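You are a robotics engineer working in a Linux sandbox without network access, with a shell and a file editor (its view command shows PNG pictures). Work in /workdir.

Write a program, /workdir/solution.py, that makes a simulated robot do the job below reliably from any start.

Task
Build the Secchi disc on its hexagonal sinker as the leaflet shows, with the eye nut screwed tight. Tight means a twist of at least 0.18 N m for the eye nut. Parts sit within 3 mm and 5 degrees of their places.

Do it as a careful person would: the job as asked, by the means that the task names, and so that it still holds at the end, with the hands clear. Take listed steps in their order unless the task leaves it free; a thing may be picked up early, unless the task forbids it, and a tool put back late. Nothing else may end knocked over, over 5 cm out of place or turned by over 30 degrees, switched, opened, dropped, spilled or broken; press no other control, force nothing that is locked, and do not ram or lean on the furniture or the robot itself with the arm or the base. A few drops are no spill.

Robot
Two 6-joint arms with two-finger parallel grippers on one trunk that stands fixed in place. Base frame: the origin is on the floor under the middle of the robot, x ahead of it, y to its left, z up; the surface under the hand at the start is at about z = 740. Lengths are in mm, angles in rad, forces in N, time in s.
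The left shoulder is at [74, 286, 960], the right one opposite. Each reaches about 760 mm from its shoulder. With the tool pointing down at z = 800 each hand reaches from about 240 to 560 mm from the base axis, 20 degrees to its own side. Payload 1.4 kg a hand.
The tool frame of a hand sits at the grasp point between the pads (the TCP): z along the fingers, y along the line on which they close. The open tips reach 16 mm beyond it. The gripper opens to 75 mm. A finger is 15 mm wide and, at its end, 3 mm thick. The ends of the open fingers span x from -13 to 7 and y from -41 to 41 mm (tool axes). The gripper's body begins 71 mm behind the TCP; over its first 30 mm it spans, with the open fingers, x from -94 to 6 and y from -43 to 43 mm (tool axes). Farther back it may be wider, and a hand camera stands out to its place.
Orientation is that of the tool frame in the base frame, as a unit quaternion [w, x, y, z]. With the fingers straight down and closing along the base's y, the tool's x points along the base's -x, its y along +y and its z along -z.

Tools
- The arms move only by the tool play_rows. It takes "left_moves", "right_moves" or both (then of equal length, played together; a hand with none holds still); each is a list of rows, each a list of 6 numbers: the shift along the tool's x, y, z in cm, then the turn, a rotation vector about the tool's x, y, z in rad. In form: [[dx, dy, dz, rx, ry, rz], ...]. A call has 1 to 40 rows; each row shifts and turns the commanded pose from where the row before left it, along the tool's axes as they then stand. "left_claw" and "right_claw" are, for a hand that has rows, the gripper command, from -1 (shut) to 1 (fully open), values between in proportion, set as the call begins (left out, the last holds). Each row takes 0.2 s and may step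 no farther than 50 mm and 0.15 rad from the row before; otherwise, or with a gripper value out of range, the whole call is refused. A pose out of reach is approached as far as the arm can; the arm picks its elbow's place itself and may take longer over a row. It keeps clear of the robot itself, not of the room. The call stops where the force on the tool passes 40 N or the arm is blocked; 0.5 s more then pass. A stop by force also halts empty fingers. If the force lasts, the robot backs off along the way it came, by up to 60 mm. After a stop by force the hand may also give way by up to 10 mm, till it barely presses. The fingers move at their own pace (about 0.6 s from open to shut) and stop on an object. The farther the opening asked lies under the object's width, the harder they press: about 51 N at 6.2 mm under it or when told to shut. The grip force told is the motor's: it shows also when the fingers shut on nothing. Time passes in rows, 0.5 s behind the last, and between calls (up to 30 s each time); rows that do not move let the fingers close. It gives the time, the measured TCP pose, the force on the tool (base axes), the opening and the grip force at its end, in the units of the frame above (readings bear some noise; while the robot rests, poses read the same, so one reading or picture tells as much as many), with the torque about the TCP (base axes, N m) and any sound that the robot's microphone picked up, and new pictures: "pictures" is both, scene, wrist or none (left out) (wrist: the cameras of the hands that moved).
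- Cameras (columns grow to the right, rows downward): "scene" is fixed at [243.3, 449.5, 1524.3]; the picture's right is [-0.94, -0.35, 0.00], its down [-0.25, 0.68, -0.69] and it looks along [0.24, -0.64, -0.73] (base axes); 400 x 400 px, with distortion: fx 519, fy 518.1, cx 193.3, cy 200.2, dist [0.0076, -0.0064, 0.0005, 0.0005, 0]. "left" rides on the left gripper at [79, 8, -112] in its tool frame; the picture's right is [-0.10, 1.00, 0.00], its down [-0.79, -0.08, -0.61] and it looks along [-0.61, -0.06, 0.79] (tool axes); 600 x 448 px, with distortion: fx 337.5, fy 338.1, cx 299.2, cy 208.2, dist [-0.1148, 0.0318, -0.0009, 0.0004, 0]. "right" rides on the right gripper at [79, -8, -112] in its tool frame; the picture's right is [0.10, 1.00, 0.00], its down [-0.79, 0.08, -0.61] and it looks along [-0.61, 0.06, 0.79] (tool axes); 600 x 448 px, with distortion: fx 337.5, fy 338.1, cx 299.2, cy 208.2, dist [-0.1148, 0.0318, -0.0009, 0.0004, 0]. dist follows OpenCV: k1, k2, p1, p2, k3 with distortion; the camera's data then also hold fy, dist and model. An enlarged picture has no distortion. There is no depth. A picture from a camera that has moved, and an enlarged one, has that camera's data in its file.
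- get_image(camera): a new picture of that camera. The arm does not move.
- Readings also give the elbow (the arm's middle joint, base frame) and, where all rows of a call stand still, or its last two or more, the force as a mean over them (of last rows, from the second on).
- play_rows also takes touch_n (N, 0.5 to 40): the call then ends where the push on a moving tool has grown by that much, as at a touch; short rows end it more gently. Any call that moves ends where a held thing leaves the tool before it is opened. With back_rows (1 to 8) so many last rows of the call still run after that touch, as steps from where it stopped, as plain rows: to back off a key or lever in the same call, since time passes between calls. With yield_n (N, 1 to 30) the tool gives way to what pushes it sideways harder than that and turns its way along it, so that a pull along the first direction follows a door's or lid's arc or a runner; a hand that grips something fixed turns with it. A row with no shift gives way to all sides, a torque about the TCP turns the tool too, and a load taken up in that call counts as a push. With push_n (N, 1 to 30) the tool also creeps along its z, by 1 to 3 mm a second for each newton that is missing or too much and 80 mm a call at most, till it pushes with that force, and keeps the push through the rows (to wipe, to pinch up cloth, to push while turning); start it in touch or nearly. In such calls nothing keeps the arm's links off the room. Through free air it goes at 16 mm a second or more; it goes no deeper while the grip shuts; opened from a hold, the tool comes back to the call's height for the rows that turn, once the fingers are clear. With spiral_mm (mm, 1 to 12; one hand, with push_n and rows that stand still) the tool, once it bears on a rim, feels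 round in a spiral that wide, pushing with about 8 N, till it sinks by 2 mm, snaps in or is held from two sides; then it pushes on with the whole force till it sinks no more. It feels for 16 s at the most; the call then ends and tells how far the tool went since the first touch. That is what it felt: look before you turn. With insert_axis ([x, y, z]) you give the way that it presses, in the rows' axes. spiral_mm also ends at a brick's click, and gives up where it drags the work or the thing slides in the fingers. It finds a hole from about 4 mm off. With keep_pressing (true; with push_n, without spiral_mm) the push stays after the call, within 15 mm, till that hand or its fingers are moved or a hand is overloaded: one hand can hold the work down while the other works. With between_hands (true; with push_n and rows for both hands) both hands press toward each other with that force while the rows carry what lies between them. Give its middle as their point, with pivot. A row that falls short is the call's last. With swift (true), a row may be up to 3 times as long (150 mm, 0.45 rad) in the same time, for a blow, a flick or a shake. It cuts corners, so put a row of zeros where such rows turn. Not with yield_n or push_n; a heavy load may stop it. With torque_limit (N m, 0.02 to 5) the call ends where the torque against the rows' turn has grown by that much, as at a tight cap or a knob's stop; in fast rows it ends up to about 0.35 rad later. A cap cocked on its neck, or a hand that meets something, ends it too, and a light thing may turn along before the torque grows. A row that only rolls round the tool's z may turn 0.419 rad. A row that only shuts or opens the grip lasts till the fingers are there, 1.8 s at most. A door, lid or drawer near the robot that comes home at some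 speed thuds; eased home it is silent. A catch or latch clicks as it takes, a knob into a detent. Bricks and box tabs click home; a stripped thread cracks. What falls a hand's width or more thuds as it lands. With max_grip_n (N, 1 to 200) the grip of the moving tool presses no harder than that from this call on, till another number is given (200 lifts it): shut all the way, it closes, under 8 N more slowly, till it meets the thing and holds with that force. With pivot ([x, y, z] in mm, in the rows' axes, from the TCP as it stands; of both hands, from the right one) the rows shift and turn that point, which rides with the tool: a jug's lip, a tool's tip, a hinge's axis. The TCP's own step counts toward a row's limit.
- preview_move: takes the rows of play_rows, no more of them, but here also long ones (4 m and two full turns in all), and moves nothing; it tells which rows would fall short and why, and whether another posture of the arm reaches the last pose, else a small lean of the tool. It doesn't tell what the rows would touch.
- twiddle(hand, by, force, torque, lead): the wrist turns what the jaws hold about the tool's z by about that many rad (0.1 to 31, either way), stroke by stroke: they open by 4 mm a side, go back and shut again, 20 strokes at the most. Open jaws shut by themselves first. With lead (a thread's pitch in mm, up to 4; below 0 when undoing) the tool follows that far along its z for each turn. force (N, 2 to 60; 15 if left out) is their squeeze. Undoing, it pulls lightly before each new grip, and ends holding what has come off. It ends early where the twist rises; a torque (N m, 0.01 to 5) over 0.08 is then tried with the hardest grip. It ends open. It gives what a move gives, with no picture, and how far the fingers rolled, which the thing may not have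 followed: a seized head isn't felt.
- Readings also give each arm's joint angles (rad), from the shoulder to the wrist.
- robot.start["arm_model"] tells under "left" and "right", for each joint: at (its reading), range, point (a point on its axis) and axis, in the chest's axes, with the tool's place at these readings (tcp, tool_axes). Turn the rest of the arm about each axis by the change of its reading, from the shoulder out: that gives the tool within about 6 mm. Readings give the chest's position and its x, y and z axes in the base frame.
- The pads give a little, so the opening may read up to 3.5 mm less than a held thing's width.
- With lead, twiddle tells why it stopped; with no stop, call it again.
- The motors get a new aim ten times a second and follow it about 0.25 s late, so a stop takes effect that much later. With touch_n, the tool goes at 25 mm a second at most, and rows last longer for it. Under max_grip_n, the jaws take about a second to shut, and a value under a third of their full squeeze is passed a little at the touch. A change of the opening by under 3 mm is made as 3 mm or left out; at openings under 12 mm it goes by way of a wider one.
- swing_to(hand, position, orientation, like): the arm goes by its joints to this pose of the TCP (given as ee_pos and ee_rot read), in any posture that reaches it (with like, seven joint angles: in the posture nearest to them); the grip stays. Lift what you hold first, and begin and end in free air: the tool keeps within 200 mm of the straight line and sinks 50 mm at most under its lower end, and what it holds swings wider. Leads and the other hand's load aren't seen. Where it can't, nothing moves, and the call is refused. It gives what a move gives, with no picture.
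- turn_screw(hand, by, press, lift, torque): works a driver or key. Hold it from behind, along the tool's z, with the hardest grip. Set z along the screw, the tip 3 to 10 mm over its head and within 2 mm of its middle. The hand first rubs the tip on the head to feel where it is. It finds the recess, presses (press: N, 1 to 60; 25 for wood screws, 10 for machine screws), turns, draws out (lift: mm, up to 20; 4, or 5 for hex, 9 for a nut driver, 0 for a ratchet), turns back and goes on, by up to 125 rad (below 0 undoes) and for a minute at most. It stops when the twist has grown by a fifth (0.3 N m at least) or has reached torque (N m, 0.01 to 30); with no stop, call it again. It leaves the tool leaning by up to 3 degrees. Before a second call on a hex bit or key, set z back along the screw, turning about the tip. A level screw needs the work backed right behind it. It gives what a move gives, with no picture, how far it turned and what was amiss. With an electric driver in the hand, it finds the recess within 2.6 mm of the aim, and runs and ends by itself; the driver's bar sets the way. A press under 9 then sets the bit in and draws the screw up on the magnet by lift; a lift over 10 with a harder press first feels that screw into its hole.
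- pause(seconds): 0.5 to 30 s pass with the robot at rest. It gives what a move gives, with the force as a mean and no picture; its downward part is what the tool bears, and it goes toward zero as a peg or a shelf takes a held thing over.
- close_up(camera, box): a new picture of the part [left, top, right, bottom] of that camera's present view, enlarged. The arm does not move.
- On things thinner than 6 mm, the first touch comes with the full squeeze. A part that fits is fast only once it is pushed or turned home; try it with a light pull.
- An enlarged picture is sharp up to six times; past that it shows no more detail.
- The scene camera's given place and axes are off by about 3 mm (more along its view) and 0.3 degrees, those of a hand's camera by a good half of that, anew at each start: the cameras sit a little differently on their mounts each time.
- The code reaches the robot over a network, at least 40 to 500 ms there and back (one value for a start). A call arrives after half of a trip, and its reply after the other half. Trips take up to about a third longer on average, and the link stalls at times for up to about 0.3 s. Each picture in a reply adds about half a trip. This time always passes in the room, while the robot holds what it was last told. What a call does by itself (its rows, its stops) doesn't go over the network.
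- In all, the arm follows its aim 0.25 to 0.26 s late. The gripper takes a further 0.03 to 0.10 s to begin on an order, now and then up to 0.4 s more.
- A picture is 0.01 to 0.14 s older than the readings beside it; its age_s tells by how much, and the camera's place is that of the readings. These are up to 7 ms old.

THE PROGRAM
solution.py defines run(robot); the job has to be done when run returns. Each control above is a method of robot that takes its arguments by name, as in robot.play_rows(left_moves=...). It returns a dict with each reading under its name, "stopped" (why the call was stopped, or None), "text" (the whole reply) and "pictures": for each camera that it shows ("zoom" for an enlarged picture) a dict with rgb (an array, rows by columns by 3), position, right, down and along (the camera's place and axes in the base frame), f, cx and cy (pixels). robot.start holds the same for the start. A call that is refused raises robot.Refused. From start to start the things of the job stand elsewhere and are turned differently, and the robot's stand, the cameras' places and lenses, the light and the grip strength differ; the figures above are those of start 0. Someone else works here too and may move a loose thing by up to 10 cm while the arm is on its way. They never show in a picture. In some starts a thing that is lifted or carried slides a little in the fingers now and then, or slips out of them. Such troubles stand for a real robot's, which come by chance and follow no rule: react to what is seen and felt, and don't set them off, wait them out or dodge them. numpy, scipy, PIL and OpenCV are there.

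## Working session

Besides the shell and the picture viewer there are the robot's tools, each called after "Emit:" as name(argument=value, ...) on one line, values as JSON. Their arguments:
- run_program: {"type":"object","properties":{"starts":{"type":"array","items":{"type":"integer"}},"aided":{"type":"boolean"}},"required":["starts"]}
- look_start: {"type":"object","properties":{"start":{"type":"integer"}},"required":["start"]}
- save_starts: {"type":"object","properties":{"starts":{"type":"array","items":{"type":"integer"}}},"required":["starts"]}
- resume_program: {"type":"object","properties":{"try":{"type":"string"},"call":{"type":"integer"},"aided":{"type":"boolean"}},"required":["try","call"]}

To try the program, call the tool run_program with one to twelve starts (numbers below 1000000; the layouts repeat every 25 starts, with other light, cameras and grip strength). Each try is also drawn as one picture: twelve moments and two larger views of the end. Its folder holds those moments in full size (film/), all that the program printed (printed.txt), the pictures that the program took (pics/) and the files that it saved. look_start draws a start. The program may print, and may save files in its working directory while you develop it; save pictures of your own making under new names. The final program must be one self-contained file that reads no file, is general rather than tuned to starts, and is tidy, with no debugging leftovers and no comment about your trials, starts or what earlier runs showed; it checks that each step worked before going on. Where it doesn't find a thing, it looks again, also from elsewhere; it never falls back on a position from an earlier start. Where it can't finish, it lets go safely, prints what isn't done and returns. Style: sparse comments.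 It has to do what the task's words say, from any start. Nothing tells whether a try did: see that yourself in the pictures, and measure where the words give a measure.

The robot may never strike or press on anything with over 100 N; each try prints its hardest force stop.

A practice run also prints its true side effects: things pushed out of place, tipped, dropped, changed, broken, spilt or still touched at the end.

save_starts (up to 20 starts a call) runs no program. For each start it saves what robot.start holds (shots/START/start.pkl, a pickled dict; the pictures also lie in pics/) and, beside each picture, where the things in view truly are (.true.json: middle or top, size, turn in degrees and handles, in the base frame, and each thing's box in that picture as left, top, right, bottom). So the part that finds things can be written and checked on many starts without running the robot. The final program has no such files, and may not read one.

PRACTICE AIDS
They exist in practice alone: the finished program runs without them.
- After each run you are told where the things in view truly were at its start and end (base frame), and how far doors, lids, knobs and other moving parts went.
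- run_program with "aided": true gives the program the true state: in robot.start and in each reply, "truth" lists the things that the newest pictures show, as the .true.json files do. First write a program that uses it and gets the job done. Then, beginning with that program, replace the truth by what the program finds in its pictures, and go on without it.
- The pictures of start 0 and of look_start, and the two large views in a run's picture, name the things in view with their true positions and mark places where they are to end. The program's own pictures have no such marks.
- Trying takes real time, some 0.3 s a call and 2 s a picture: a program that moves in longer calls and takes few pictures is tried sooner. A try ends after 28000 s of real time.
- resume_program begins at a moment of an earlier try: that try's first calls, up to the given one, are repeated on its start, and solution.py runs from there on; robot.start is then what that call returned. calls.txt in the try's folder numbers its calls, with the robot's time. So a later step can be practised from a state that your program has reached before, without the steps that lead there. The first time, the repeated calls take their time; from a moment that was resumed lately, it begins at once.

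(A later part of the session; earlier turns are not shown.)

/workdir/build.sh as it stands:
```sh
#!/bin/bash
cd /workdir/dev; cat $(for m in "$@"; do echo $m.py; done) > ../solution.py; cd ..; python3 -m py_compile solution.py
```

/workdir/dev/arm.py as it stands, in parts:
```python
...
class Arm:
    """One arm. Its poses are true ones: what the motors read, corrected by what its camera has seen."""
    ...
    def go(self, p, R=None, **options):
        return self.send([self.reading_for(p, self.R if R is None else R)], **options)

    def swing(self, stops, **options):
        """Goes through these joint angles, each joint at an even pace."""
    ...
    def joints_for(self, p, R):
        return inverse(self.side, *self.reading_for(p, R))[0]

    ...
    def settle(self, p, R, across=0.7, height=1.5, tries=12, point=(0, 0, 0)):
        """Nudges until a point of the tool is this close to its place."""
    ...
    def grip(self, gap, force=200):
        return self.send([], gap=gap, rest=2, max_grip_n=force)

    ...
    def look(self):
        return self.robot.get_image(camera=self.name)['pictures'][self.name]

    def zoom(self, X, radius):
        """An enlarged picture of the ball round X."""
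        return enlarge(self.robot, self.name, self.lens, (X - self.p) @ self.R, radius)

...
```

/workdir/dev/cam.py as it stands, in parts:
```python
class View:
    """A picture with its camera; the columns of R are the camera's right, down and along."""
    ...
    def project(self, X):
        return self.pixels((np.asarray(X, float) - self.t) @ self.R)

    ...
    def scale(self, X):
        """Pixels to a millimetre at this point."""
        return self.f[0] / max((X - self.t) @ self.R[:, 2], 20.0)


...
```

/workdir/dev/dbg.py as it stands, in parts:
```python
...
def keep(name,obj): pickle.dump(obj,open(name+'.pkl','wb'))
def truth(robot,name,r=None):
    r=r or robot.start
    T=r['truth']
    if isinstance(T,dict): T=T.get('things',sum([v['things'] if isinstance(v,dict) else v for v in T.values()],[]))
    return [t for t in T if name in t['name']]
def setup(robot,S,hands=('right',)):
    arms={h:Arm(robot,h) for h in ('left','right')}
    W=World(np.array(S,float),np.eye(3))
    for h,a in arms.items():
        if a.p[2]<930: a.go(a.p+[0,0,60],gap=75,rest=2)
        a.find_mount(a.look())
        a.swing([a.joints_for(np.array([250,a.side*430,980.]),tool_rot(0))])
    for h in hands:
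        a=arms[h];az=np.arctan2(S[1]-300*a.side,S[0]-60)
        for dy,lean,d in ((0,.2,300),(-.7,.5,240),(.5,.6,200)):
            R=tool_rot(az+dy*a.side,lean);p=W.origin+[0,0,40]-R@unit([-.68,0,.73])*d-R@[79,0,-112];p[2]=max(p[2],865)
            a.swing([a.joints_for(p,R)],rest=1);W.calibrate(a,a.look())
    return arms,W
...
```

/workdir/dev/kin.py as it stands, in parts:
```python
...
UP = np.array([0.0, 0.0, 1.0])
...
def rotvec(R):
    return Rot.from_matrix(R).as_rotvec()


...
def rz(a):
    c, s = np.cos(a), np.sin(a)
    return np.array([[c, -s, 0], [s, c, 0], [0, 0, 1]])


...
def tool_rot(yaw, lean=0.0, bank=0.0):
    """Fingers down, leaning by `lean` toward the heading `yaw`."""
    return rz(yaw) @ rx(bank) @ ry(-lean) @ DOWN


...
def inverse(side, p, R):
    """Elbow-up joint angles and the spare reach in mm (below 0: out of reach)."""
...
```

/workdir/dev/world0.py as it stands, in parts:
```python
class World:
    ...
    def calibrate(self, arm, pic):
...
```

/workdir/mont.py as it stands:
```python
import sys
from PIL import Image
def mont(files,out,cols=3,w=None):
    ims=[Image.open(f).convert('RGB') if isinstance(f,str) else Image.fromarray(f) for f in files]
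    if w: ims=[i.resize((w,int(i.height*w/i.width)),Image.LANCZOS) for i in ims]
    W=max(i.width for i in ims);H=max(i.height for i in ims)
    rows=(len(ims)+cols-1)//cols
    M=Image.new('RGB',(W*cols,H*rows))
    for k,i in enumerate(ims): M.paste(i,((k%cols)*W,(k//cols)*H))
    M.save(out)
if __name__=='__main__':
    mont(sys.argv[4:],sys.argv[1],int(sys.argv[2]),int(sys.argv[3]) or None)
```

```bash
cd /workdir; cut -c1-260 runs/013_start24/printed.txt
```

```text
cal right [-0.08  1.71 -0.38] [-0.97 -1.08 -3.68] [23.8  23.39 21.81] 0.81 423
cal right [ 0.32 -0.33  0.01] [-0.25  1.21 -1.94] [2.38 2.75 2.38] 0.83 447
cal right [ 0.64 -0.52 -0.03] [0.62 1.07 3.36] [2.18 2.66 1.8 ] 0.76 367
-1.6 [0.67 1.3  0.24 1.67 2.09 1.71] -7 False
-1.4 [0.67 1.09 0.64 1.36 2.09 1.48] 10 True
-1.2 [0.66 0.96 0.9  1.13 2.07 1.25] 27 True
-1.0 [0.66 0.87 1.07 0.94 2.02 1.02] 44 True
-0.8 [0.65 0.8  1.19 0.79 1.96 0.8 ] 58 True
-0.6 [0.63 0.75 1.29 0.68 1.88 0.59] 69 True
-0.4 [0.61 0.72 1.35 0.59 1.78 0.39] 78 True
-0.2 [0.6  0.7  1.39 0.54 1.68 0.19] 83 True
-0.0 [0.58 0.69 1.4  0.53 1.57 0.  ] 85 True
0.2 [ 0.56  0.7   1.39  0.54  1.46 -0.19] 83 True
0.4 [ 0.54  0.72  1.35  0.59  1.36 -0.39] 78 True
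0.6 [ 0.52  0.75  1.29  0.67  1.26 -0.59] 69 True
0.8 [ 0.5   0.8   1.2   0.79  1.18 -0.8 ] 58 True
1.0 [ 0.49  0.87  1.07  0.94  1.12 -1.02] 44 True
1.2 [ 0.49  0.96  0.9   1.13  1.07 -1.25] 27 True
1.4 [ 0.48  1.09  0.64  1.36  1.05 -1.48] 10 True
1.6 [ 0.48  1.3   0.24  1.67  1.05 -1.71] -7 False
cal right [-0.17 -0.25 -0.1 ] [ 0.76 -1.84  0.95] [2.17 2.05 2.39] 0.73 172
cal right [ 0.27 -0.1  -0.03] [-1.67  0.71 -0.97] [1.67 1.44 0.86] 0.8 297
at None [-0.21 -0.1  -0.56] [-1.57  2.18 -7.29] 0.5 [-2.2 -1.3  0.6] [-0.02, -0.01, 0.0] 54.6 None [([492.0, -20.0, 855.0], -19.0, 0, [830.0, 880.0])]
shut None [ 0.24  1.43 -1.36] [-2.47  1.28 -6.49] 0.4 [-2.4 -0.3  0.1] [0.02, -0.04, 0.0] 33.2 None [([492.0, -20.0, 855.0], -19.0, 0, [830.0, 880.0])]
  turn None [ 1.2   0.42 -1.7 ] [-1.32 -0.36  1.59] -0.3 [ 2.9  1.9 -0.5] [-0.06, -0.03, 0.08] 33.2 None [([492.0, -21.0, 855.0], -48.0, 0, [830.0, 880.0])]
  turn None [ 0.89  0.43 -2.47] [-0.9  -0.45  2.44] -0.3 [ 0.6 -0.9 -0.9] [0.0, 0.03, 0.1] 33.2 None [([491.0, -21.0, 855.0], -77.0, 0, [830.0, 880.0])]
  turn None [ 0.1  -0.41 -2.14] [-0.1   0.38  2.15] -0.2 [-7.8 -6.8 -2.1] [0.13, -0.01, 0.09] 33.2 None [([490.0, -21.0, 855.0], -106.0, 1, [830.0, 881.0])]
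  turn None [ 1.37  0.13 -1.88] [-1.35 -0.16  1.89] -0.0 [-8.6 -7.8 -4. ] [0.15, 0.02, 0.07] 33.2 None [([491.0, -20.0, 855.0], -135.0, 1, [830.0, 880.0])]
at None [-0.68  0.17 -0.37] [-1.17  1.3  -7.45] 0.3 [2.1 1.  0.3] [-0.01, -0.04, -0.02] 55.0 None [([492.0, -20.0, 855.0], -135.0, 0, [830.0, 880.0])]
shut None [-0.24  0.16 -2.57] [-1.57  1.3  -5.25] 0.4 [-3.4 -0.5  0.4] [-0.04, 0.06, 0.0] 22.7 None [([491.0, -20.0, 855.0], -123.0, 0, [830.0, 880.0])]
  turn None [ 0.14 -0.36 -1.88] [-0.11  0.34  1.89] -0.1 [12.1  5.8 -1.2] [0.03, 0.11, 0.16] 22.7 None [([491.0, -21.0, 855.0], -152.0, 0, [830.0, 880.0])]
  turn None [ 0.77 -0.85 -2.4 ] [-0.73  0.82  2.42] -0.1 [ 8.9  6.  -0.7] [-0.01, 0.14, 0.03] 22.7 None [([492.0, -21.0, 855.0], 180.0, 0, [830.0, 880.0])]
  turn None [-0.3  -0.92 -2.95] [0.33 0.87 3.  ] -0.2 [-2.4 -2.4 -3.4] [0.13, -0.03, 0.13] 22.7 None [([491.0, -21.0, 855.0], 151.0, 1, [830.0, 880.0])]
  turn None [ 0.86  0.11 -2.89] [-0.84 -0.16  2.91] 0.2 [-4.4 -5.5 -5.1] [0.14, -0.05, 0.04] 22.7 None [([491.0, -20.0, 855.0], 122.0, 0, [829.0, 880.0])]
at None [ 0.12  0.02 -1.46] [-0.65  0.6  -4.39] 0.3 [3.5 1.8 0.5] [-0.01, 0.04, 0.0] 54.6 None [([492.0, -20.0, 854.0], 122.0, 0, [829.0, 880.0])]
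shut None [ 0.82 -0.26 -0.64] [-1.05  0.4  -5.19] 0.4 [2.  1.3 0.3] [-0.04, -0.01, -0.03] 22.7 None [([492.0, -20.0, 854.0], 122.0, 0, [829.0, 880.0])]
  turn None [ 1.33 -1.67 -1.14] [-1.32  1.65  1.19] -0.2 [-8.  -3.4 -2.7] [0.0, -0.14, -0.02] 22.7 None [([492.0, -20.0, 854.0], 94.0, 0, [829.0, 880.0])]
  turn None [ 0.45 -0.35 -0.91] [-0.44  0.34  0.92] -0.2 [ 3.4  0.8 -2.9] [0.03, -0.08, 0.13] 22.7 None [([492.0, -21.0, 854.0], 65.0, 0, [829.0, 880.0])]
  turn None [ 0.59 -0.91 -1.26] [-0.58  0.88  1.29] -0.3 [-1.3 -2.  -2.7] [0.0, -0.06, 0.08] 22.7 None [([492.0, -21.0, 854.0], 37.0, 0, [829.0, 880.0])]
  turn None [ 0.55 -1.09 -0.97] [-0.55  1.05  1.01] 0.2 [-7.1 -6.5 -4.3] [-0.02, -0.02, 0.09] 22.7 None [([491.0, -21.0, 854.0], 8.0, 1, [829.0, 880.0])]
at None [ 0.45  0.42 -0.78] [-0.89  0.23 -6.21] 0.2 [6.5 2.1 0.2] [-0.03, 0.03, 0.02] 54.6 None [([492.0, -20.0, 854.0], 8.0, 0, [829.0, 879.0])]
shut None [ 0.47  1.17 -2.68] [-1.79  0.83 -4.31] 0.3 [-0.8 -0.7  0.6] [-0.05, 0.05, -0.03] 34.4 None [([492.0, -20.0, 854.0], 8.0, 0, [829.0, 879.0])]
  turn None [ 0.06 -0.71 -2.37] [-0.05  0.65  2.41] 0.0 [-4.1 -5.2 -3.4] [0.14, 0.01, 0.09] 34.4 None [([490.0, -21.0, 854.0], -107.0, 1, [829.0, 880.0])]
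at None [ 0.68 -0.48  1.07] [-0.85  1.27 -5.91] 0.3 [5.2 1.9 0.4] [0.02, 0.03, 0.0] 55.4 None [([492.0, -20.0, 854.0], -107.0, 0, [829.0, 879.0])]
shut None [ 0.52 -0.51  0.07] [-1.05  1.87 -4.91] 0.4 [0.8 0.4 1.1] [-0.04, -0.06, 0.01] 22.5 None [([492.0, -20.0, 854.0], -107.0, 0, [829.0, 879.0])]
  turn None [ 0.44  0.03 -0.19] [-0.45 -0.05  0.21] 0.0 [-8.4 -7.5 -3.4] [0.07, 0.04, 0.1] 22.5 None [([492.0, -20.0, 853.0], 140.0, 0, [828.0, 878.0])]
at None [ 0.15 -0.7  -0.75] [-1.25  1.85 -5.17] 0.4 [-11.6  -5.1  -1.6] [0.01, -0.07, -0.05] 54.6 None [([492.0, -20.0, 853.0], 140.0, 0, [828.0, 878.0])]
shut None [ 1.04  0.58 -1.36] [-2.25  0.75 -4.57] 0.2 [-2.9 -1.6 -0.1] [0.07, -0.17, 0.02] 22.9 None [([492.0, -20.0, 853.0], 125.0, 0, [828.0, 879.0])]
  turn None [ 1.15 -1.82 -1.34] [-1.16  1.76  1.41] 0.2 [-3.8 -4.4 -1.2] [0.02, 0.03, 0.12] 22.7 None [([491.0, -22.0, 853.0], 9.0, 1, [828.0, 879.0])]
at None [-0.38  0.   -0.05] [-0.6   1.37 -4.89] 0.4 [2.5 1.5 0.5] [-0.01, 0.01, 0.03] 54.6 None [([492.0, -20.0, 853.0], 9.0, 0, [828.0, 878.0])]
shut None [ 0.35  0.98 -1.46] [-1.9   1.27 -3.49] 0.3 [3.1 1.7 1. ] [-0.02, 0.05, 0.0] 34.4 None [([492.0, -20.0, 853.0], 9.0, 0, [828.0, 878.0])]
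  turn None [ 0.47 -0.51 -1.78] [-0.46  0.46  1.81] 0.1 [-3.7 -3.9 -2.8] [0.02, 0.0, 0.08] 34.4 None [([491.0, -21.0, 853.0], -106.0, 1, [827.0, 878.0])]
at None [-0.21 -0.56  1.17] [-0.43  1.48 -5.3 ] 0.4 [-12.3  -4.5  -1.4] [-0.03, -0.04, -0.09] 54.6 None [([492.0, -20.0, 852.0], -106.0, 0, [827.0, 878.0])]
shut None [ 0.36 -0.1  -2.44] [-0.93  0.98 -1.7 ] 0.2 [ 0.6 -0.3  0.6] [-0.02, 0.05, -0.01] 23.3 None [([492.0, -20.0, 852.0], -106.0, 0, [827.0, 878.0])]
  turn None [ 0.29 -0.64 -2.68] [-0.28  0.58  2.71] 0.0 [-4.1 -4.6 -1.6] [0.02, 0.01, 0.08] 23.3 None [([491.0, -21.0, 852.0], 140.0, 1, [827.0, 878.0])]
at None [ 0.24 -0.52 -0.44] [-1.23  2.51 -4.57] 0.5 [-9.5 -4.2 -0.8] [0.01, -0.07, 0.03] 55.2 None [([492.0, -20.0, 852.0], 140.0, 0, [827.0, 877.0])]
shut None [ 0.72 -0.52 -3.75] [-1.73  2.61 -1.27] 0.3 [-1.2 -0.3  0. ] [0.01, -0.15, -0.01] 22.9 None [([492.0, -20.0, 852.0], 123.0, 0, [827.0, 877.0])]
  turn None [-0.   -1.26 -3.76] [0.02 1.18 3.81] 0.2 [-8.1 -7.  -3.8] [0.07, -0.02, 0.11] 22.7 None [([491.0, -22.0, 852.0], 9.0, 1, [827.0, 878.0])]
at None [ 0.36 -0.22  0.05] [-1.51  2.92 -4.01] 0.7 [ 0.3 -0.1  0.7] [-0.01, 0.0, 0.01] 54.6 None [([492.0, -20.0, 852.0], 9.0, 0, [826.0, 877.0])]
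shut None [ 0.13  0.25 -1.85] [-1.41  2.62 -2.11] 0.5 [ 2.5  0.3 -0.1] [0.02, 0.14, 0.0] 34.4 None [([492.0, -20.0, 852.0], 9.0, 0, [826.0, 877.0])]
  turn None [ 0.7  -0.56 -2.57] [-0.69  0.49  2.61] -0.0 [-8.7 -8.  -3.1] [0.05, 0.01, 0.1] 34.4 None [([491.0, -21.0, 851.0], -105.0, 0, [826.0, 877.0])]
at None [ 0.22 -0.28  0.04] [-0.84  2.92 -4.4 ] 0.8 [-4.5 -1.7 -0.4] [0.0, -0.02, -0.04] 55.2 None [([492.0, -20.0, 851.0], -105.0, 0, [826.0, 876.0])]
shut None [ 0.79  0.16 -1.66] [-1.24  2.22 -2.7 ] 0.6 [3.2 0.2 0.8] [0.04, 0.04, 0.0] 22.9 None [([492.0, -20.0, 851.0], -105.0, 0, [826.0, 876.0])]
  turn None [ 1.59 -0.76 -2.05] [-1.59  0.69  2.11] 0.2 [-6.5 -6.2 -3.6] [0.07, 0.02, 0.11] 22.9 None [([491.0, -21.0, 851.0], 142.0, 0, [826.0, 876.0])]
at None [ 0.47 -0.62 -0.35] [-1.09  3.17 -4.6 ] 0.6 [ 0.4 -0.6  1.7] [-0.04, 0.04, 0.01] 54.8 None [([492.0, -20.0, 851.0], 142.0, 0, [826.0, 876.0])]
shut None [ 0.85  0.56 -2.06] [-1.79  2.47 -2.9 ] 0.4 [1.7 0.1 0.1] [-0.05, -0.08, 0.03] 22.9 None [([492.0, -20.0, 851.0], 124.0, 0, [826.0, 876.0])]
  turn None [ 1.59 -1.44 -1.25] [-1.59  1.39  1.31] 0.2 [ 7.1  4.8 -0.9] [-0.05, 0.04, 0.13] 22.7 None [([491.0, -22.0, 851.0], 9.0, 1, [825.0, 876.0])]
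at None [ 0.59  0.15 -0.96] [-2.09  2.66 -2.98] 0.7 [2.  0.3 0.9] [0.01, 0.04, 0.01] 54.6 None [([492.0, -20.0, 850.0], 9.0, 0, [825.0, 875.0])]
shut None [ 0.25  0.02 -1.76] [-1.79  2.86 -2.18] 0.6 [-1.6 -1.1 -0.2] [0.0, 0.07, 0.01] 34.6 None [([492.0, -20.0, 850.0], 9.0, 0, [825.0, 875.0])]
  turn None [ 0.49  0.53 -1.98] [-0.5  -0.59  2.01] -0.0 [10.1  7.6 -0.8] [-0.05, 0.16, 0.12] 34.4 None [([492.0, -21.0, 850.0], -103.0, 0, [825.0, 875.0])]
at None [-0.1  -0.67  1.47] [-0.13  2.72 -3.58] 0.7 [-6.2 -2.1 -1.2] [0.01, -0.04, -0.01] 55.4 None [([492.0, -20.0, 850.0], -104.0, 0, [825.0, 875.0])]
shut None [ 0.52 -1.09 -0.22] [-0.23  2.32 -1.88] 0.4 [-1.3 -0.6 -0.5] [0.0, 0.01, -0.01] 22.9 None [([492.0, -20.0, 850.0], -104.0, 0, [825.0, 875.0])]
  turn None [ 0.64 -0.46  0.16] [-0.7   0.41 -0.09] -0.1 [-2.5 -3.1 -1.5] [0.0, -0.04, 0.08] 22.5 None [([492.0, -21.0, 850.0], 145.0, 0, [824.0, 875.0])]
at None [ 0.38 -0.06 -0.35] [-1.24  3.77 -3.47] 0.4 [-2.5 -1.7 -0.7] [-0.03, -0.02, 0.0] 54.6 None [([492.0, -20.0, 850.0], 145.0, 0, [824.0, 875.0])]
shut None [ 0.99  1.73 -1.17] [-1.84  1.97 -2.67] 0.2 [-2.3 -1.6  0.1] [0.04, -0.05, 0.0] 22.9 None [([492.0, -21.0, 850.0], 124.0, 0, [824.0, 875.0])]
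  turn None [ 2.37 -2.19 -0.8 ] [-2.42  2.12  0.91] -0.2 [4.5 3.3 0.5] [-0.04, 0.07, 0.1] 22.9 None [([491.0, -22.0, 850.0], 9.0, 1, [824.0, 875.0])]
at None [-0.05 -0.69 -0.43] [-0.58  4.02 -2.85] 0.7 [-3.2 -1.8 -0.3] [-0.03, -0.03, 0.0] 54.6 None [([492.0, -20.0, 849.0], 9.0, 0, [824.0, 874.0])]
shut None [ 0.5  -0.88 -1.43] [-0.88  3.82 -1.85] 0.6 [0.2 0.9 0.2] [0.04, 0.02, 0.01] 34.9 None [([492.0, -20.0, 849.0], 9.0, 0, [824.0, 874.0])]
  turn None [-0.08  0.02 -2.48] [ 0.08 -0.08  2.51] -0.1 [-4.1 -4.8 -2. ] [0.01, 0.0, 0.08] 34.6 None [([492.0, -21.0, 849.0], -105.0, 0, [824.0, 874.0])]
at None [ 0.59 -0.25 -0.05] [-1.61  4.01 -3.36] 0.5 [-2.3 -2.2  0.9] [-0.01, 0.06, -0.01] 54.6 None [([492.0, -20.0, 849.0], -105.0, 0, [824.0, 874.0])]
shut None [ 0.24 -0.51 -3.95] [-1.21  4.21  0.54] 0.6 [-2.5 -0.9 -0.1] [0.07, -0.06, -0.01] 23.5 None [([492.0, -20.0, 849.0], -105.0, 0, [824.0, 874.0])]
  turn None [-0.43 -0.28 -3.9 ] [0.48 0.22 3.91] 0.3 [-8.  -6.6 -1.4] [0.08, 0.01, 0.12] 22.9 None [([492.0, -21.0, 848.0], 153.0, 0, [823.0, 874.0])]
at None [-0.79 -0.12 -0.77] [-0.17  5.27  2.63] 0.8 [11.2  4.8  0. ] [-0.07, 0.1, -0.08] 54.6 None [([492.0, -20.0, 848.0], 153.0, 0, [823.0, 873.0])]
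shut None [0.54 0.23 1.07] [-0.57  3.37  0.83] 0.4 [-1.8 -1.   0.2] [0.05, -0.12, 0.04] 22.7 None [([492.0, -20.0, 848.0], 125.0, 0, [823.0, 873.0])]
  turn None [ 8.59 -1.64  1.7 ] [-8.73  1.54 -1.49] -0.2 [-5.9 -9.9 -0.7] [0.13, 0.02, 0.34] 30.7 None [([491.0, -20.0, 848.0], 46.0, 0, [823.0, 873.0])]
at None [-0.71  0.32 -0.76] [-1.39  3.81 -2.62] 0.8 [-2.4 -1.4 -0.7] [0.0, -0.02, 0.0] 54.6 None [([492.0, -20.0, 848.0], 46.0, 0, [823.0, 873.0])]
shut None [ 0.7   1.   -1.96] [-2.79  3.11 -1.42] 0.8 [4.  1.7 1.4] [-0.04, 0.03, -0.13] 24.6 None [([492.0, -20.0, 848.0], 50.0, 0, [823.0, 873.0])]
  turn stopped in row 11 (right hand): the held thing left the tool; the commanded pose is now the measured one [2.59 0.7  2.98] [0. 0. 0.] 0.0 [-1.6 -2.  -0.2] [0.14, 0.02, 0.26] 10.5 None [([492.0, -20.0, 848.0], 46.0, 0, [823.0, 873.0])]
at None [-0.17 -0.13  0.77] [ 0.11  0.12 -0.75] 1.8 [ 1.4  0.5 -1.2] [-0.01, -0.11, -0.07] 55.0 None [([492.0, -20.0, 848.0], 46.0, 0, [823.0, 873.0])]
shut None [ 0.84  0.45 -0.33] [-0.89 -0.48  0.35] 2.0 [3.9 2.2 1.3] [-0.16, 0.08, -0.14] 23.3 None [([492.0, -20.0, 848.0], 51.0, 0, [823.0, 873.0])]
  turn stopped in row 12 (right hand): the held thing left the tool; the commanded pose is now the measured one [6.21 4.17 2.2 ] [0. 0. 0.] 0.0 [ 0.2 -0.9 -0.4] [0.03, 0.07, 0.15] 14.7 None [([492.0, -20.0, 848.0], 46.0, 0, [823.0, 873.0])]
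at None [-0.13  0.56 -0.85] [ 0.88 -0.57 -0.16] 0.7 [1.7 1.5 0.7] [-0.04, 0.01, -0.01] 54.8 None [([492.0, -20.0, 848.0], 46.0, 0, [823.0, 873.0])]
shut None [ 0.78  0.04 -1.62] [-0.02 -0.07  0.64] 1.0 [-1.2  0.4 -0.7] [0.03, -0.05, -0.13] 24.4 None [([492.0, -20.0, 848.0], 50.0, 0, [823.0, 873.0])]
  turn stopped in row 10 (right hand): the held thing left the tool; the commanded pose is now the measured one [4.83 5.37 2.71] [0. 0. 0.] 0.0 [-8.5 -4.5 -0.3] [0.04, -0.12, -0.06] 7.6 None [([492.0, -20.0, 848.0], 46.0, 0, [823.0, 873.0])]
at None [-0.63 -0.71  0.66] [ 0.61  0.72 -0.65] 0.4 [-4.2 -1.2  0. ] [-0.01, -0.01, -0.05] 54.8 None [([492.0, -20.0, 848.0], 46.0, 0, [823.0, 873.0])]
shut None [ 0.74 -0.34 -2.05] [-0.69  0.32  2.05] 0.1 [-3.  -0.7  0.5] [0.05, -0.12, -0.08] 24.8 None [([492.0, -20.0, 848.0], 51.0, 0, [823.0, 873.0])]
  turn stopped in row 20 (right hand): the held thing left the tool; the commanded pose is now the measured one [13.6  -1.48  8.15] [0. 0. 0.] 0.0 [-8.3 -6.9 -1.9] [0.04, -0.1, -0.08] 0.0 None [([482.0, -21.0, 848.0], 44.0, 0, [823.0, 873.0])]
at None [-0.23  0.19  0.84] [ 2.25 -1.29 -1.49] -0.2 [-3.  -1.3 -0.9] [-0.01, -0.02, 0.01] 54.6 None [([482.0, -21.0, 848.0], 44.0, 0, [823.0, 873.0])]
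shut None [-6.86 -0.67 -1.25] [ 9.75 -1.59  0.51] -0.2 [-3.8 -1.   0.3] [0.05, -0.08, -0.06] 25.4 None [([484.0, -20.0, 848.0], 48.0, 1, [823.0, 874.0])]
  turn stopped in row 10 (right hand): the held thing left the tool; the commanded pose is now the measured one [-1.52  7.19 -0.6 ] [0. 0. 0.] 0.0 [ 0.7 -0.6  0.5] [0.09, 0.12, 0.15] 8.8 None [([482.0, -21.0, 848.0], 44.0, 0, [823.0, 873.0])]
at None [0.08 0.19 0.34] [ 0.15 -0.39 -2.11] 1.0 [-3.2 -1.5  0.7] [-0.05, 0.03, -0.02] 55.0 None [([482.0, -21.0, 848.0], 44.0, 0, [823.0, 873.0])]
shut None [-7.95 -1.95 -3.25] [8.35 1.71 1.39] 0.9 [2.  1.2 1.2] [-0.01, -0.08, -0.11] 25.2 None [([483.0, -21.0, 848.0], 49.0, 0, [823.0, 873.0])]
  turn None [ 4.23 -3.01 -1.9 ] [-4.23  2.94  2.01] -0.1 [ -8.1 -10.2  -0.7] [0.17, -0.02, 0.26] 28.1 None [([482.0, -20.0, 848.0], 44.0, 0, [823.0, 873.0])]
at None [-0.12  0.18  0.64] [ 0.34  0.54 -3.23] 0.8 [-2.1 -0.8  0.1] [-0.02, -0.02, -0.02] 55.0 None [([482.0, -21.0, 848.0], 44.0, 0, [823.0, 873.0])]
shut None [-6.59 -0.22 -1.56] [ 7.14  0.64 -1.13] 1.1 [-1.8 -0.7  0.3] [0.1, -0.1, -0.16] 25.2 None [([484.0, -20.0, 848.0], 48.0, 1, [823.0, 874.0])]
  turn stopped in row 11 (right hand): the held thing left the tool; the commanded pose is now the measured one [-0.65  5.54 -0.4 ] [0. 0. 0.] 0.0 [ 0.7 -0.9 -0.3] [0.15, 0.04, 0.23] 10.9 None [([482.0, -21.0, 848.0], 44.0, 0, [823.0, 873.0])]
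at None [-0.23 -0.21  0.95] [ 0.68  0.53 -3.01] 1.0 [-4.1 -1.7  0.1] [-0.01, -0.02, -0.02] 54.6 None [([482.0, -21.0, 848.0], 44.0, 0, [823.0, 873.0])]
shut None [-7.39 -0.45 -2.95] [8.18 0.43 0.79] 1.0 [-1.8 -0.5 -0.1] [0.04, -0.11, -0.15] 25.2 None [([483.0, -21.0, 848.0], 49.0, 0, [823.0, 873.0])]
  turn stopped in row 11 (right hand): the held thing left the tool; the commanded pose is now the measured one [ 0.05  4.93 -0.77] [0. 0. 0.] 0.0 [ 0.5 -0.1  0.2] [0.16, 0.0, 0.19] 10.9 None [([482.0, -21.0, 848.0], 44.0, 0, [823.0, 873.0])]
```

```bash
cd /workdir
tail -5 runs/013_start24/calls.txt; cat > dev/e10.py <<'E'
def run(robot):
    arms,W=setup(robot,[482,-21,748],turn=-2);a=arms['right']
    lean=.52;g=np.array([-1.3,0,6.3])
    c=np.array([482,-21,823+31.])
    def rep(tag):
        r=robot.get_image(camera='right')
        print(tag,a.reply['stopped'],a.p+a.R@g-c,a.aim[0]-a.read[0],round(np.degrees(np.arctan2(-a.R[0,1],a.R[1,1])),1),round(np.degrees(rotvec(a.aim[1]@a.read[1].T)[2]),1),a.force,a.reply['right_ft_torque'],a.gap,a.reply.get('sound'),[(t['yaw'],t['tilt']) for n in ('eye nut','sinker','board') for t in truth(robot,n,r)])
    def pose(y,dz=0):
        R=tool_rot(y,lean);return c+dz*UP-R@g,R
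    y=np.radians(50)
    a.swing([a.joints_for(*pose(y,45))],gap=45,rest=1);W.calibrate(a,a.look())
    a.go(*pose(y),step=10);W.calibrate(a,a.look())
    a.settle(*pose(y),.7,1.,point=g);rep('at')
    a.grip(0,200);rep('shut');a.zoom(c-10*UP,40)
    for k in range(22):
        y-=np.radians(1.5)
        a.go(*pose(y),rest=2);rep('turn')
        if a.reply['right_ft_torque'][2]>1.0: break
    print(a.reply['text'])
    a.zoom(c-10*UP,40)
    a.grip(45);rep('open')
E
python3 - <<'E'
s=open('dev/dbg.py').read()
s=s.replace("def setup(robot,S,hands=('right',)):","def setup(robot,S,hands=('right',),turn=0):").replace("W=World(np.array(S,float),np.eye(3))","W=World(np.array(S,float),rz(np.radians(turn)))")
open('dev/dbg.py','w').write(s)
E
./build.sh kin cam fit shapes arm world0 dbg e10
```

```text
404 673.9 s get_image
405 677.4 s play_rows
406 677.7 s get_image
407 679.5 s play_rows
408 679.8 s get_image
```

Emit:
resume_program(try="013_start24", call=408, aided=true)

```text
start 24: the program ran to its end; ended at 738 s after 43 calls; force stops 0; side effects: none; picture: runs/014_start24/film.png
truly, at the start (base frame, mm): rubber cushion middle [430.0, -91.0, 752.0], turned -152.0 degrees; rubber cushion middle [481.0, -258.0, 744.0], turned 60.0 degrees; quartered disc middle [492.0, 190.0, 774.0], turned -90.0 degrees; brass collar middle [436.0, -149.0, 752.0], turned -121.0 degrees; eye nut middle [502.0, -149.0, 757.0], turned 135.0 degrees; hexagonal sinker middle [492.0, -20.0, 791.0], turned -90.0 degrees; green work board middle [492.0, 30.0, 757.0], turned -90.0 degrees; secchi disc leaflet middle [692.0, -25.0, 883.0], turned -90.0 degrees
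truly, at the end (base frame, mm): rubber cushion middle [418.0, -90.0, 752.0], turned -154.0 degrees; quartered disc middle [488.0, 189.0, 774.0], turned -92.0 degrees; brass collar middle [422.0, -148.0, 752.0], turned -122.0 degrees; eye nut middle [482.0, -21.0, 848.0], turned 44.0 degrees; hexagonal sinker middle [482.0, -21.0, 791.0], turned -94.0 degrees; green work board middle [484.0, 29.0, 757.0], turned -92.0 degrees; secchi disc leaflet middle [692.0, -25.0, 883.0], turned -90.0 degrees
 -0.5 ] [-1.93  1.72 -3.49] 50.2 0.4 [-1.2  0.5  1.3] [-0.06, 0.01, -0.07] 7.1 None [(50.0, 0), (-91.0, 0), (-92.0, 0)]
turn None [ 0.84 -0.52 -0.17] [-0.95  0.64  0.19] 48.6 -0.1 [2.5 0.8 0.4] [-0.08, -0.01, 0.05] 7.1 None [(48.0, 0), (-92.0, 0), (-92.0, 0)]
turn None [ 0.73 -0.13 -0.49] [-0.77  0.17  0.48] 47.4 -0.4 [-3.9 -3.6  0.1] [0.1, -0.14, 0.05] 7.1 None [(47.0, 0), (-94.0, 0), (-92.0, 0)]
turn None [ 0.84 -0.56 -0.38] [-0.89  0.6   0.38] 46.7 -1.2 [ 1.3  0.2 -0.1] [0.0, -0.1, 0.16] 7.1 None [(47.0, 0), (-94.0, 0), (-92.0, 0)]
turn None [ 0.77 -0.4  -0.38] [-0.84  0.46  0.38] 45.5 -1.5 [ 2.1  0.8 -0.5] [-0.01, -0.09, 0.26] 7.1 None [(46.0, 0), (-94.0, 0), (-92.0, 0)]
turn None [ 0.81 -0.76 -0.47] [-0.88  0.81  0.48] 43.9 -1.4 [ 0.7 -0.7 -0.2] [-0.01, -0.06, 0.27] 7.1 None [(45.0, 0), (-94.0, 0), (-92.0, 0)]
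turn None [ 0.74 -0.6  -0.67] [-0.81  0.66  0.68] 43.1 -2.1 [-2.9 -1.3  0.5] [0.01, 0.0, 0.42] 7.1 None [(44.0, 0), (-94.0, 0), (-92.0, 0)]
turn None [ 0.45 -0.32 -0.48] [-0.55  0.42  0.48] 42.5 -3.0 [ 1.6 -0.8  0.2] [0.0, 0.01, 0.58] 7.1 None [(44.0, 0), (-94.0, 0), (-92.0, 0)]
turn None [ 0.07  0.26 -0.69] [-0.2  -0.12  0.68] 42.0 -4.0 [-1.  -3.6 -0.7] [0.15, 0.1, 0.87] 7.3 None [(44.0, 0), (-94.0, 0), (-92.0, 0)]
turn None [ 0.29 -0.06 -0.49] [-0.45  0.24  0.48] 41.5 -5.0 [-0.2 -2.9 -0.6] [0.17, -0.02, 0.99] 7.3 None [(44.0, 0), (-94.0, 0), (-92.0, 0)]
turn None [ 0.2   0.12 -0.4 ] [0. 0. 0.] 41.2 0.0 [ 1.7 -2.3 -0.5] [0.26, 0.09, 1.21] 7.6 None [(44.0, 0), (-94.0, 0), (-92.0, 0)]
time: 735.1
left_ee_pos: [250.7, 429.7, 979.8]
left_ee_rot: [0.0, 0.001, 1.0, -0.001]
left_force: [0.6, -1.0, -0.1]
left_mean force: [-0.02, -0.05, -0.13]
left_ft_torque: [-0.03, 0.0, -0.02]
left_finger_gap: 75.0
left_gripper_force: 0.1
left_joint angles: [-0.506, -0.016, 0.0, 1.843, 1.314, 1.569, -0.508]
left_elbow: [74.0, 308.1, 1223.9]
right_ee_pos: [480.0, -22.6, 856.4]
right_ee_rot: [0.234, -0.34, 0.906, 0.09]
right_force: [1.7, -2.3, -0.5]
right_mean force: [2.05, -2.37, -1.06]
right_ft_torque: [0.26, 0.09, 1.21]
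right_finger_gap: 7.6
right_gripper_force: 54.9
right_joint angles: [0.571, 0.679, 0.0, 1.445, 0.515, 1.496, -0.127]
right_elbow: [215.8, -199.9, 1166.0]
right joints allow a turn about the tool's z of: [2.094, -2.094]
chest position: [-0.2, 0.1, 960.1]
chest axes: [[1.0, 0.0, 0.0], [0.0, 1.0, 0.0001], [0.0, -0.0001, 1.0]]
open None [ 0.65 -1.88 -0.27] [0. 0. 0.] 35.3 0.0 [0.7 0.5 0. ] [-0.02, 0.01, 0.08] 45.6 None [(44.0, 0), (-94.0, 0), (-92.0, 0)]
```

```bash
cd /workdir
ls shots/0 shots/0/pics; python3 mont.py m.png 5 380 $(for i in $(seq 0 24); do ls shots/$i/pics/*scene.png; done)
```

```text
shots/0:
pics
start.pkl

shots/0/pics:
000_left.json
000_left.png
000_left.true.json
000_right.json
000_right.png
000_right.true.json
000_scene.json
000_scene.png
000_scene.true.json
```

View /workdir/m.png

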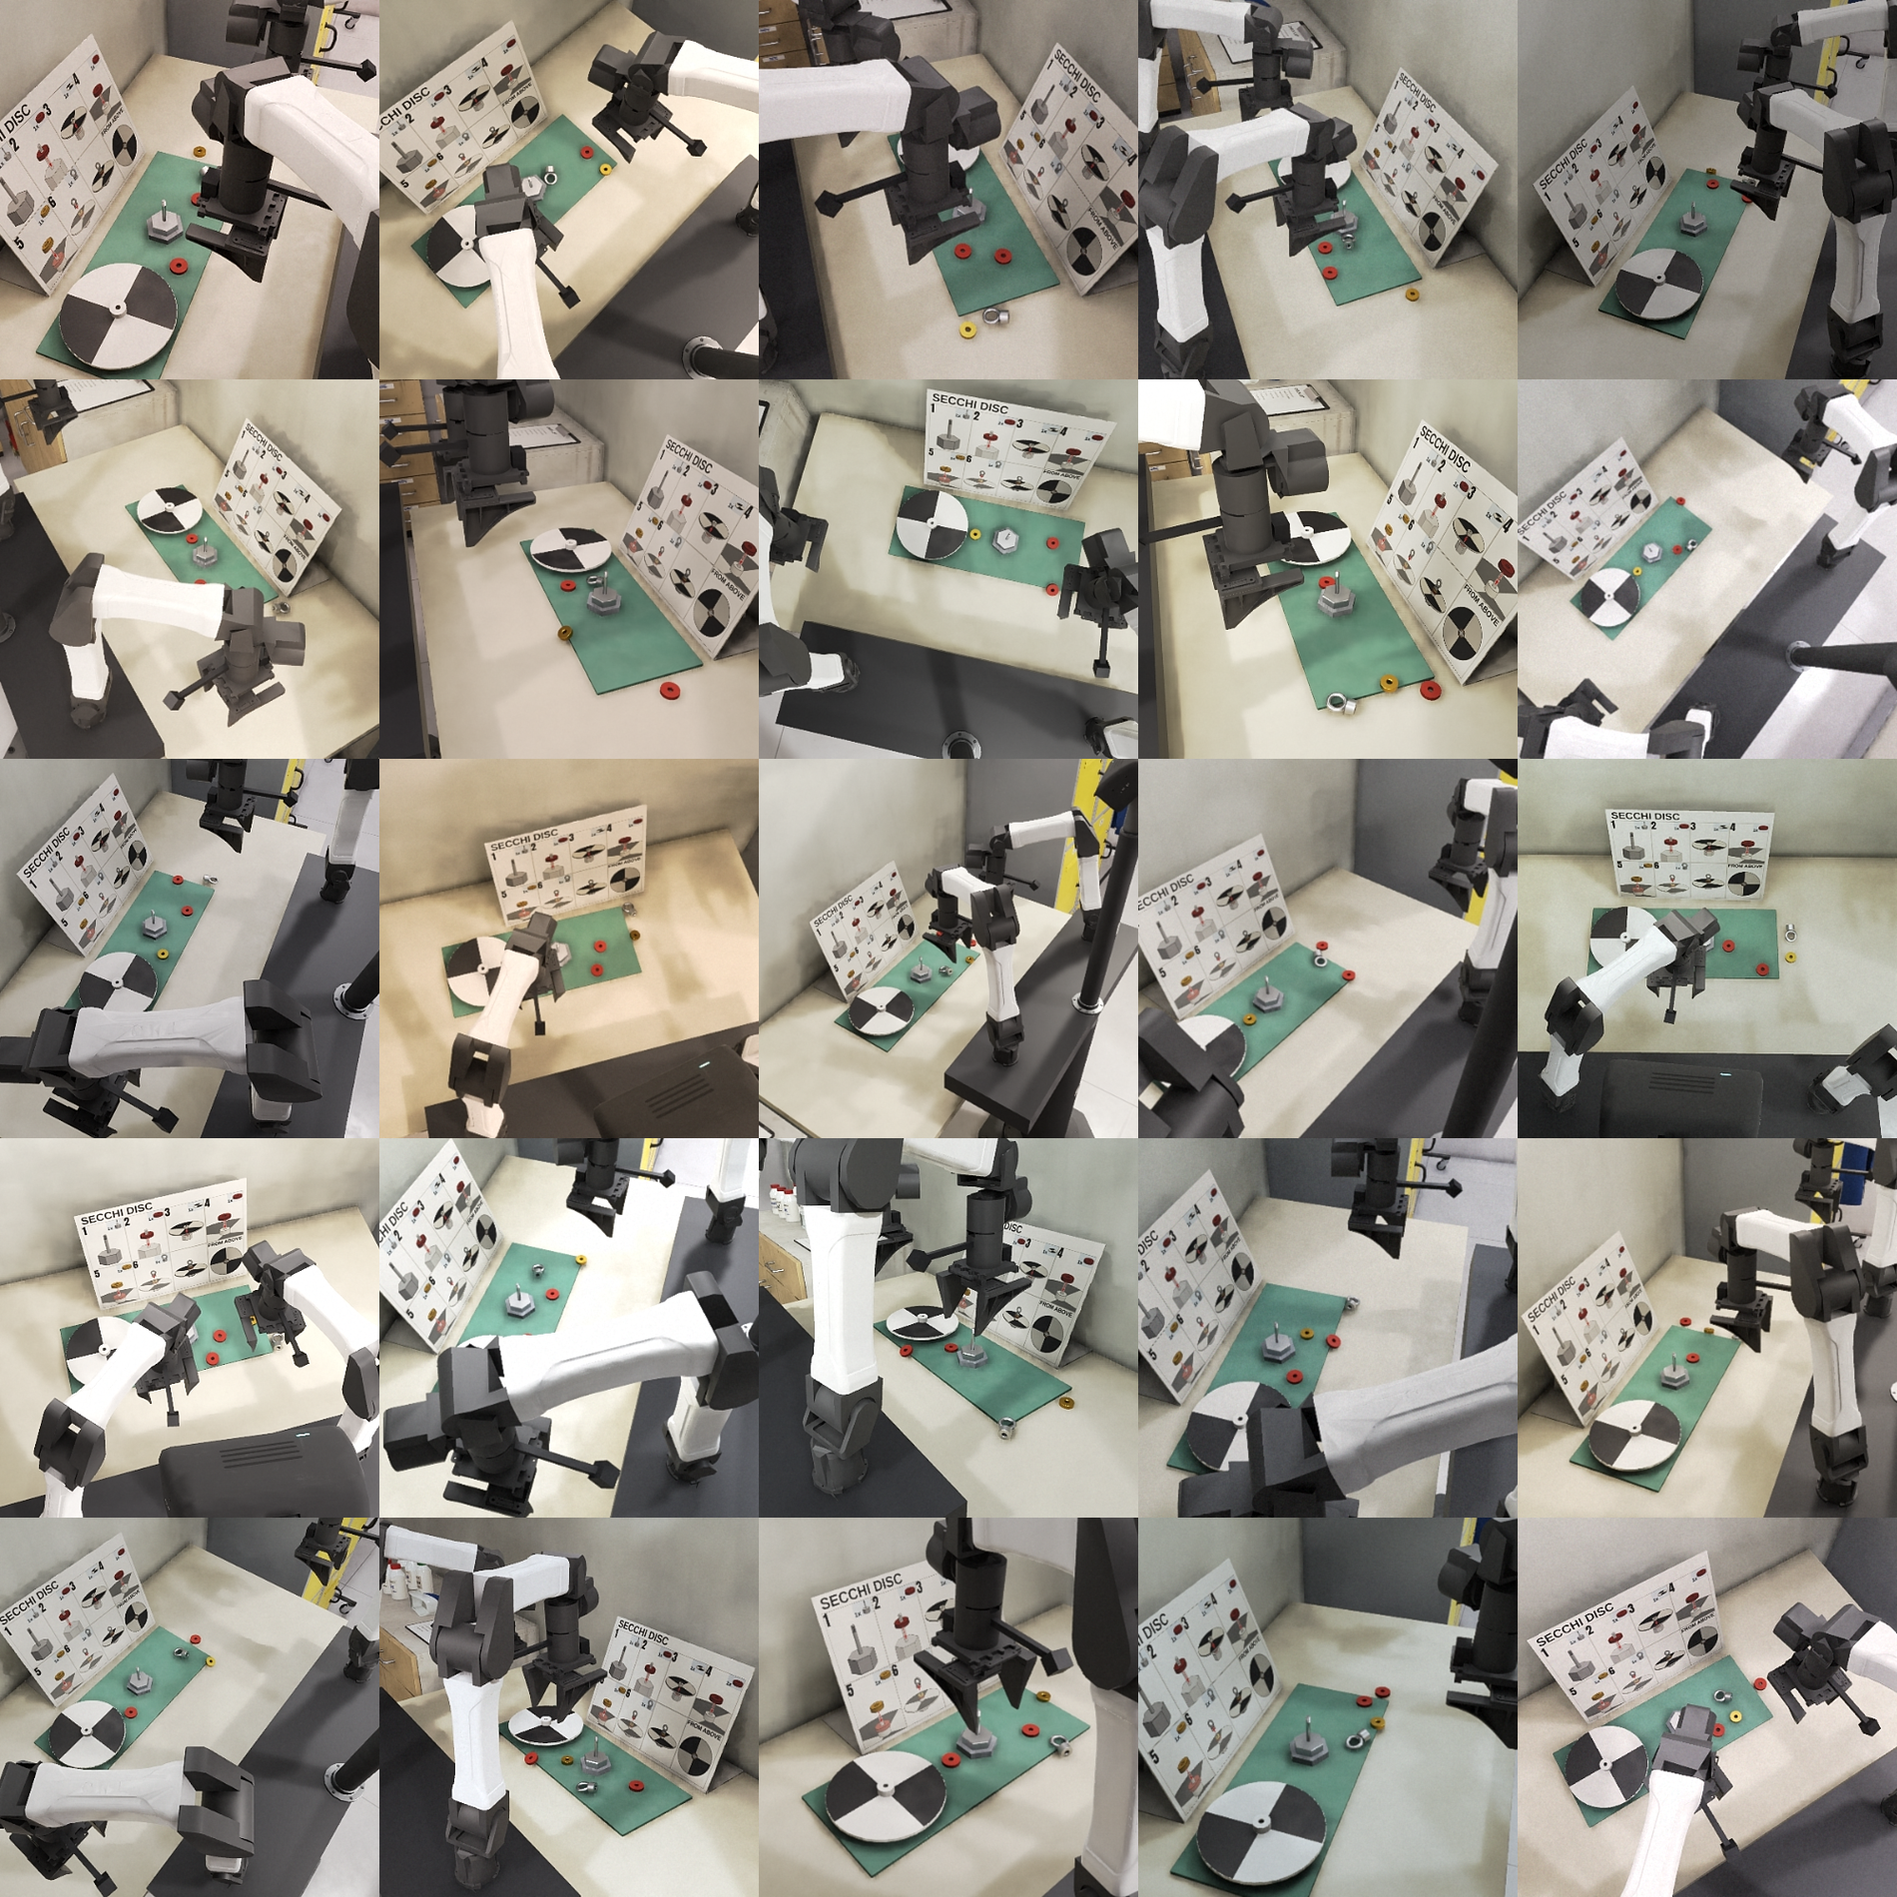

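```bash
cd /workdir; cat > dev/e11.py <<'E'
def run(robot):
    log=[('start',robot.start)]
    arms={h:Arm(robot,h) for h in ('left','right')}
    def park(a): a.swing([a.joints_for(np.array([250,a.side*430,980.]),tool_rot(0))],rest=1)
    for a in arms.values(): park(a)
    r=robot.get_image(camera='scene');log.append(('scene',r))
    T=truth(robot,'sinker',r) or truth(robot,'sinker')
    if T: S=np.r_[T[0]['centre'][:2],748.]
    else: S=np.r_[np.array((truth(robot,'disc',r))[0]['centre'][:2])-[0,210],748.]
    v=View(r['pictures']['scene'])
    for dy in (-200,60):
        u,w=v.project(S+[0,dy,0]);half=np.clip(190*v.scale(S),60,200);c=np.clip([u,w],half,400-half)
        log.append(('tile',robot.close_up(camera='scene',box=[int(k) for k in np.r_[c-half,c+half]])))
    for h,stops in (('right',((-220,-190,1080,0.,-.1),(-150,-20,1030,.45,-.05))),('left',((-220,130,1080,-.1,-.1),))):
        a=arms[h]
        for dx,dy,z,yaw,lean in stops:
            R=tool_rot(yaw,lean);p=np.array([min(S[0]+dx,310),S[1]+dy,z])-R@[79,0,-112]
            q,sp=inverse(a.side,p,R);print(h,q,sp)
            a.swing([a.joints_for(p,R)],rest=2);r=robot.get_image(camera=h);log.append((h,r))
        park(a)
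    keep('log',log)
E
./build.sh kin cam fit shapes arm world0 dbg e11
```

```text
(no output)
```

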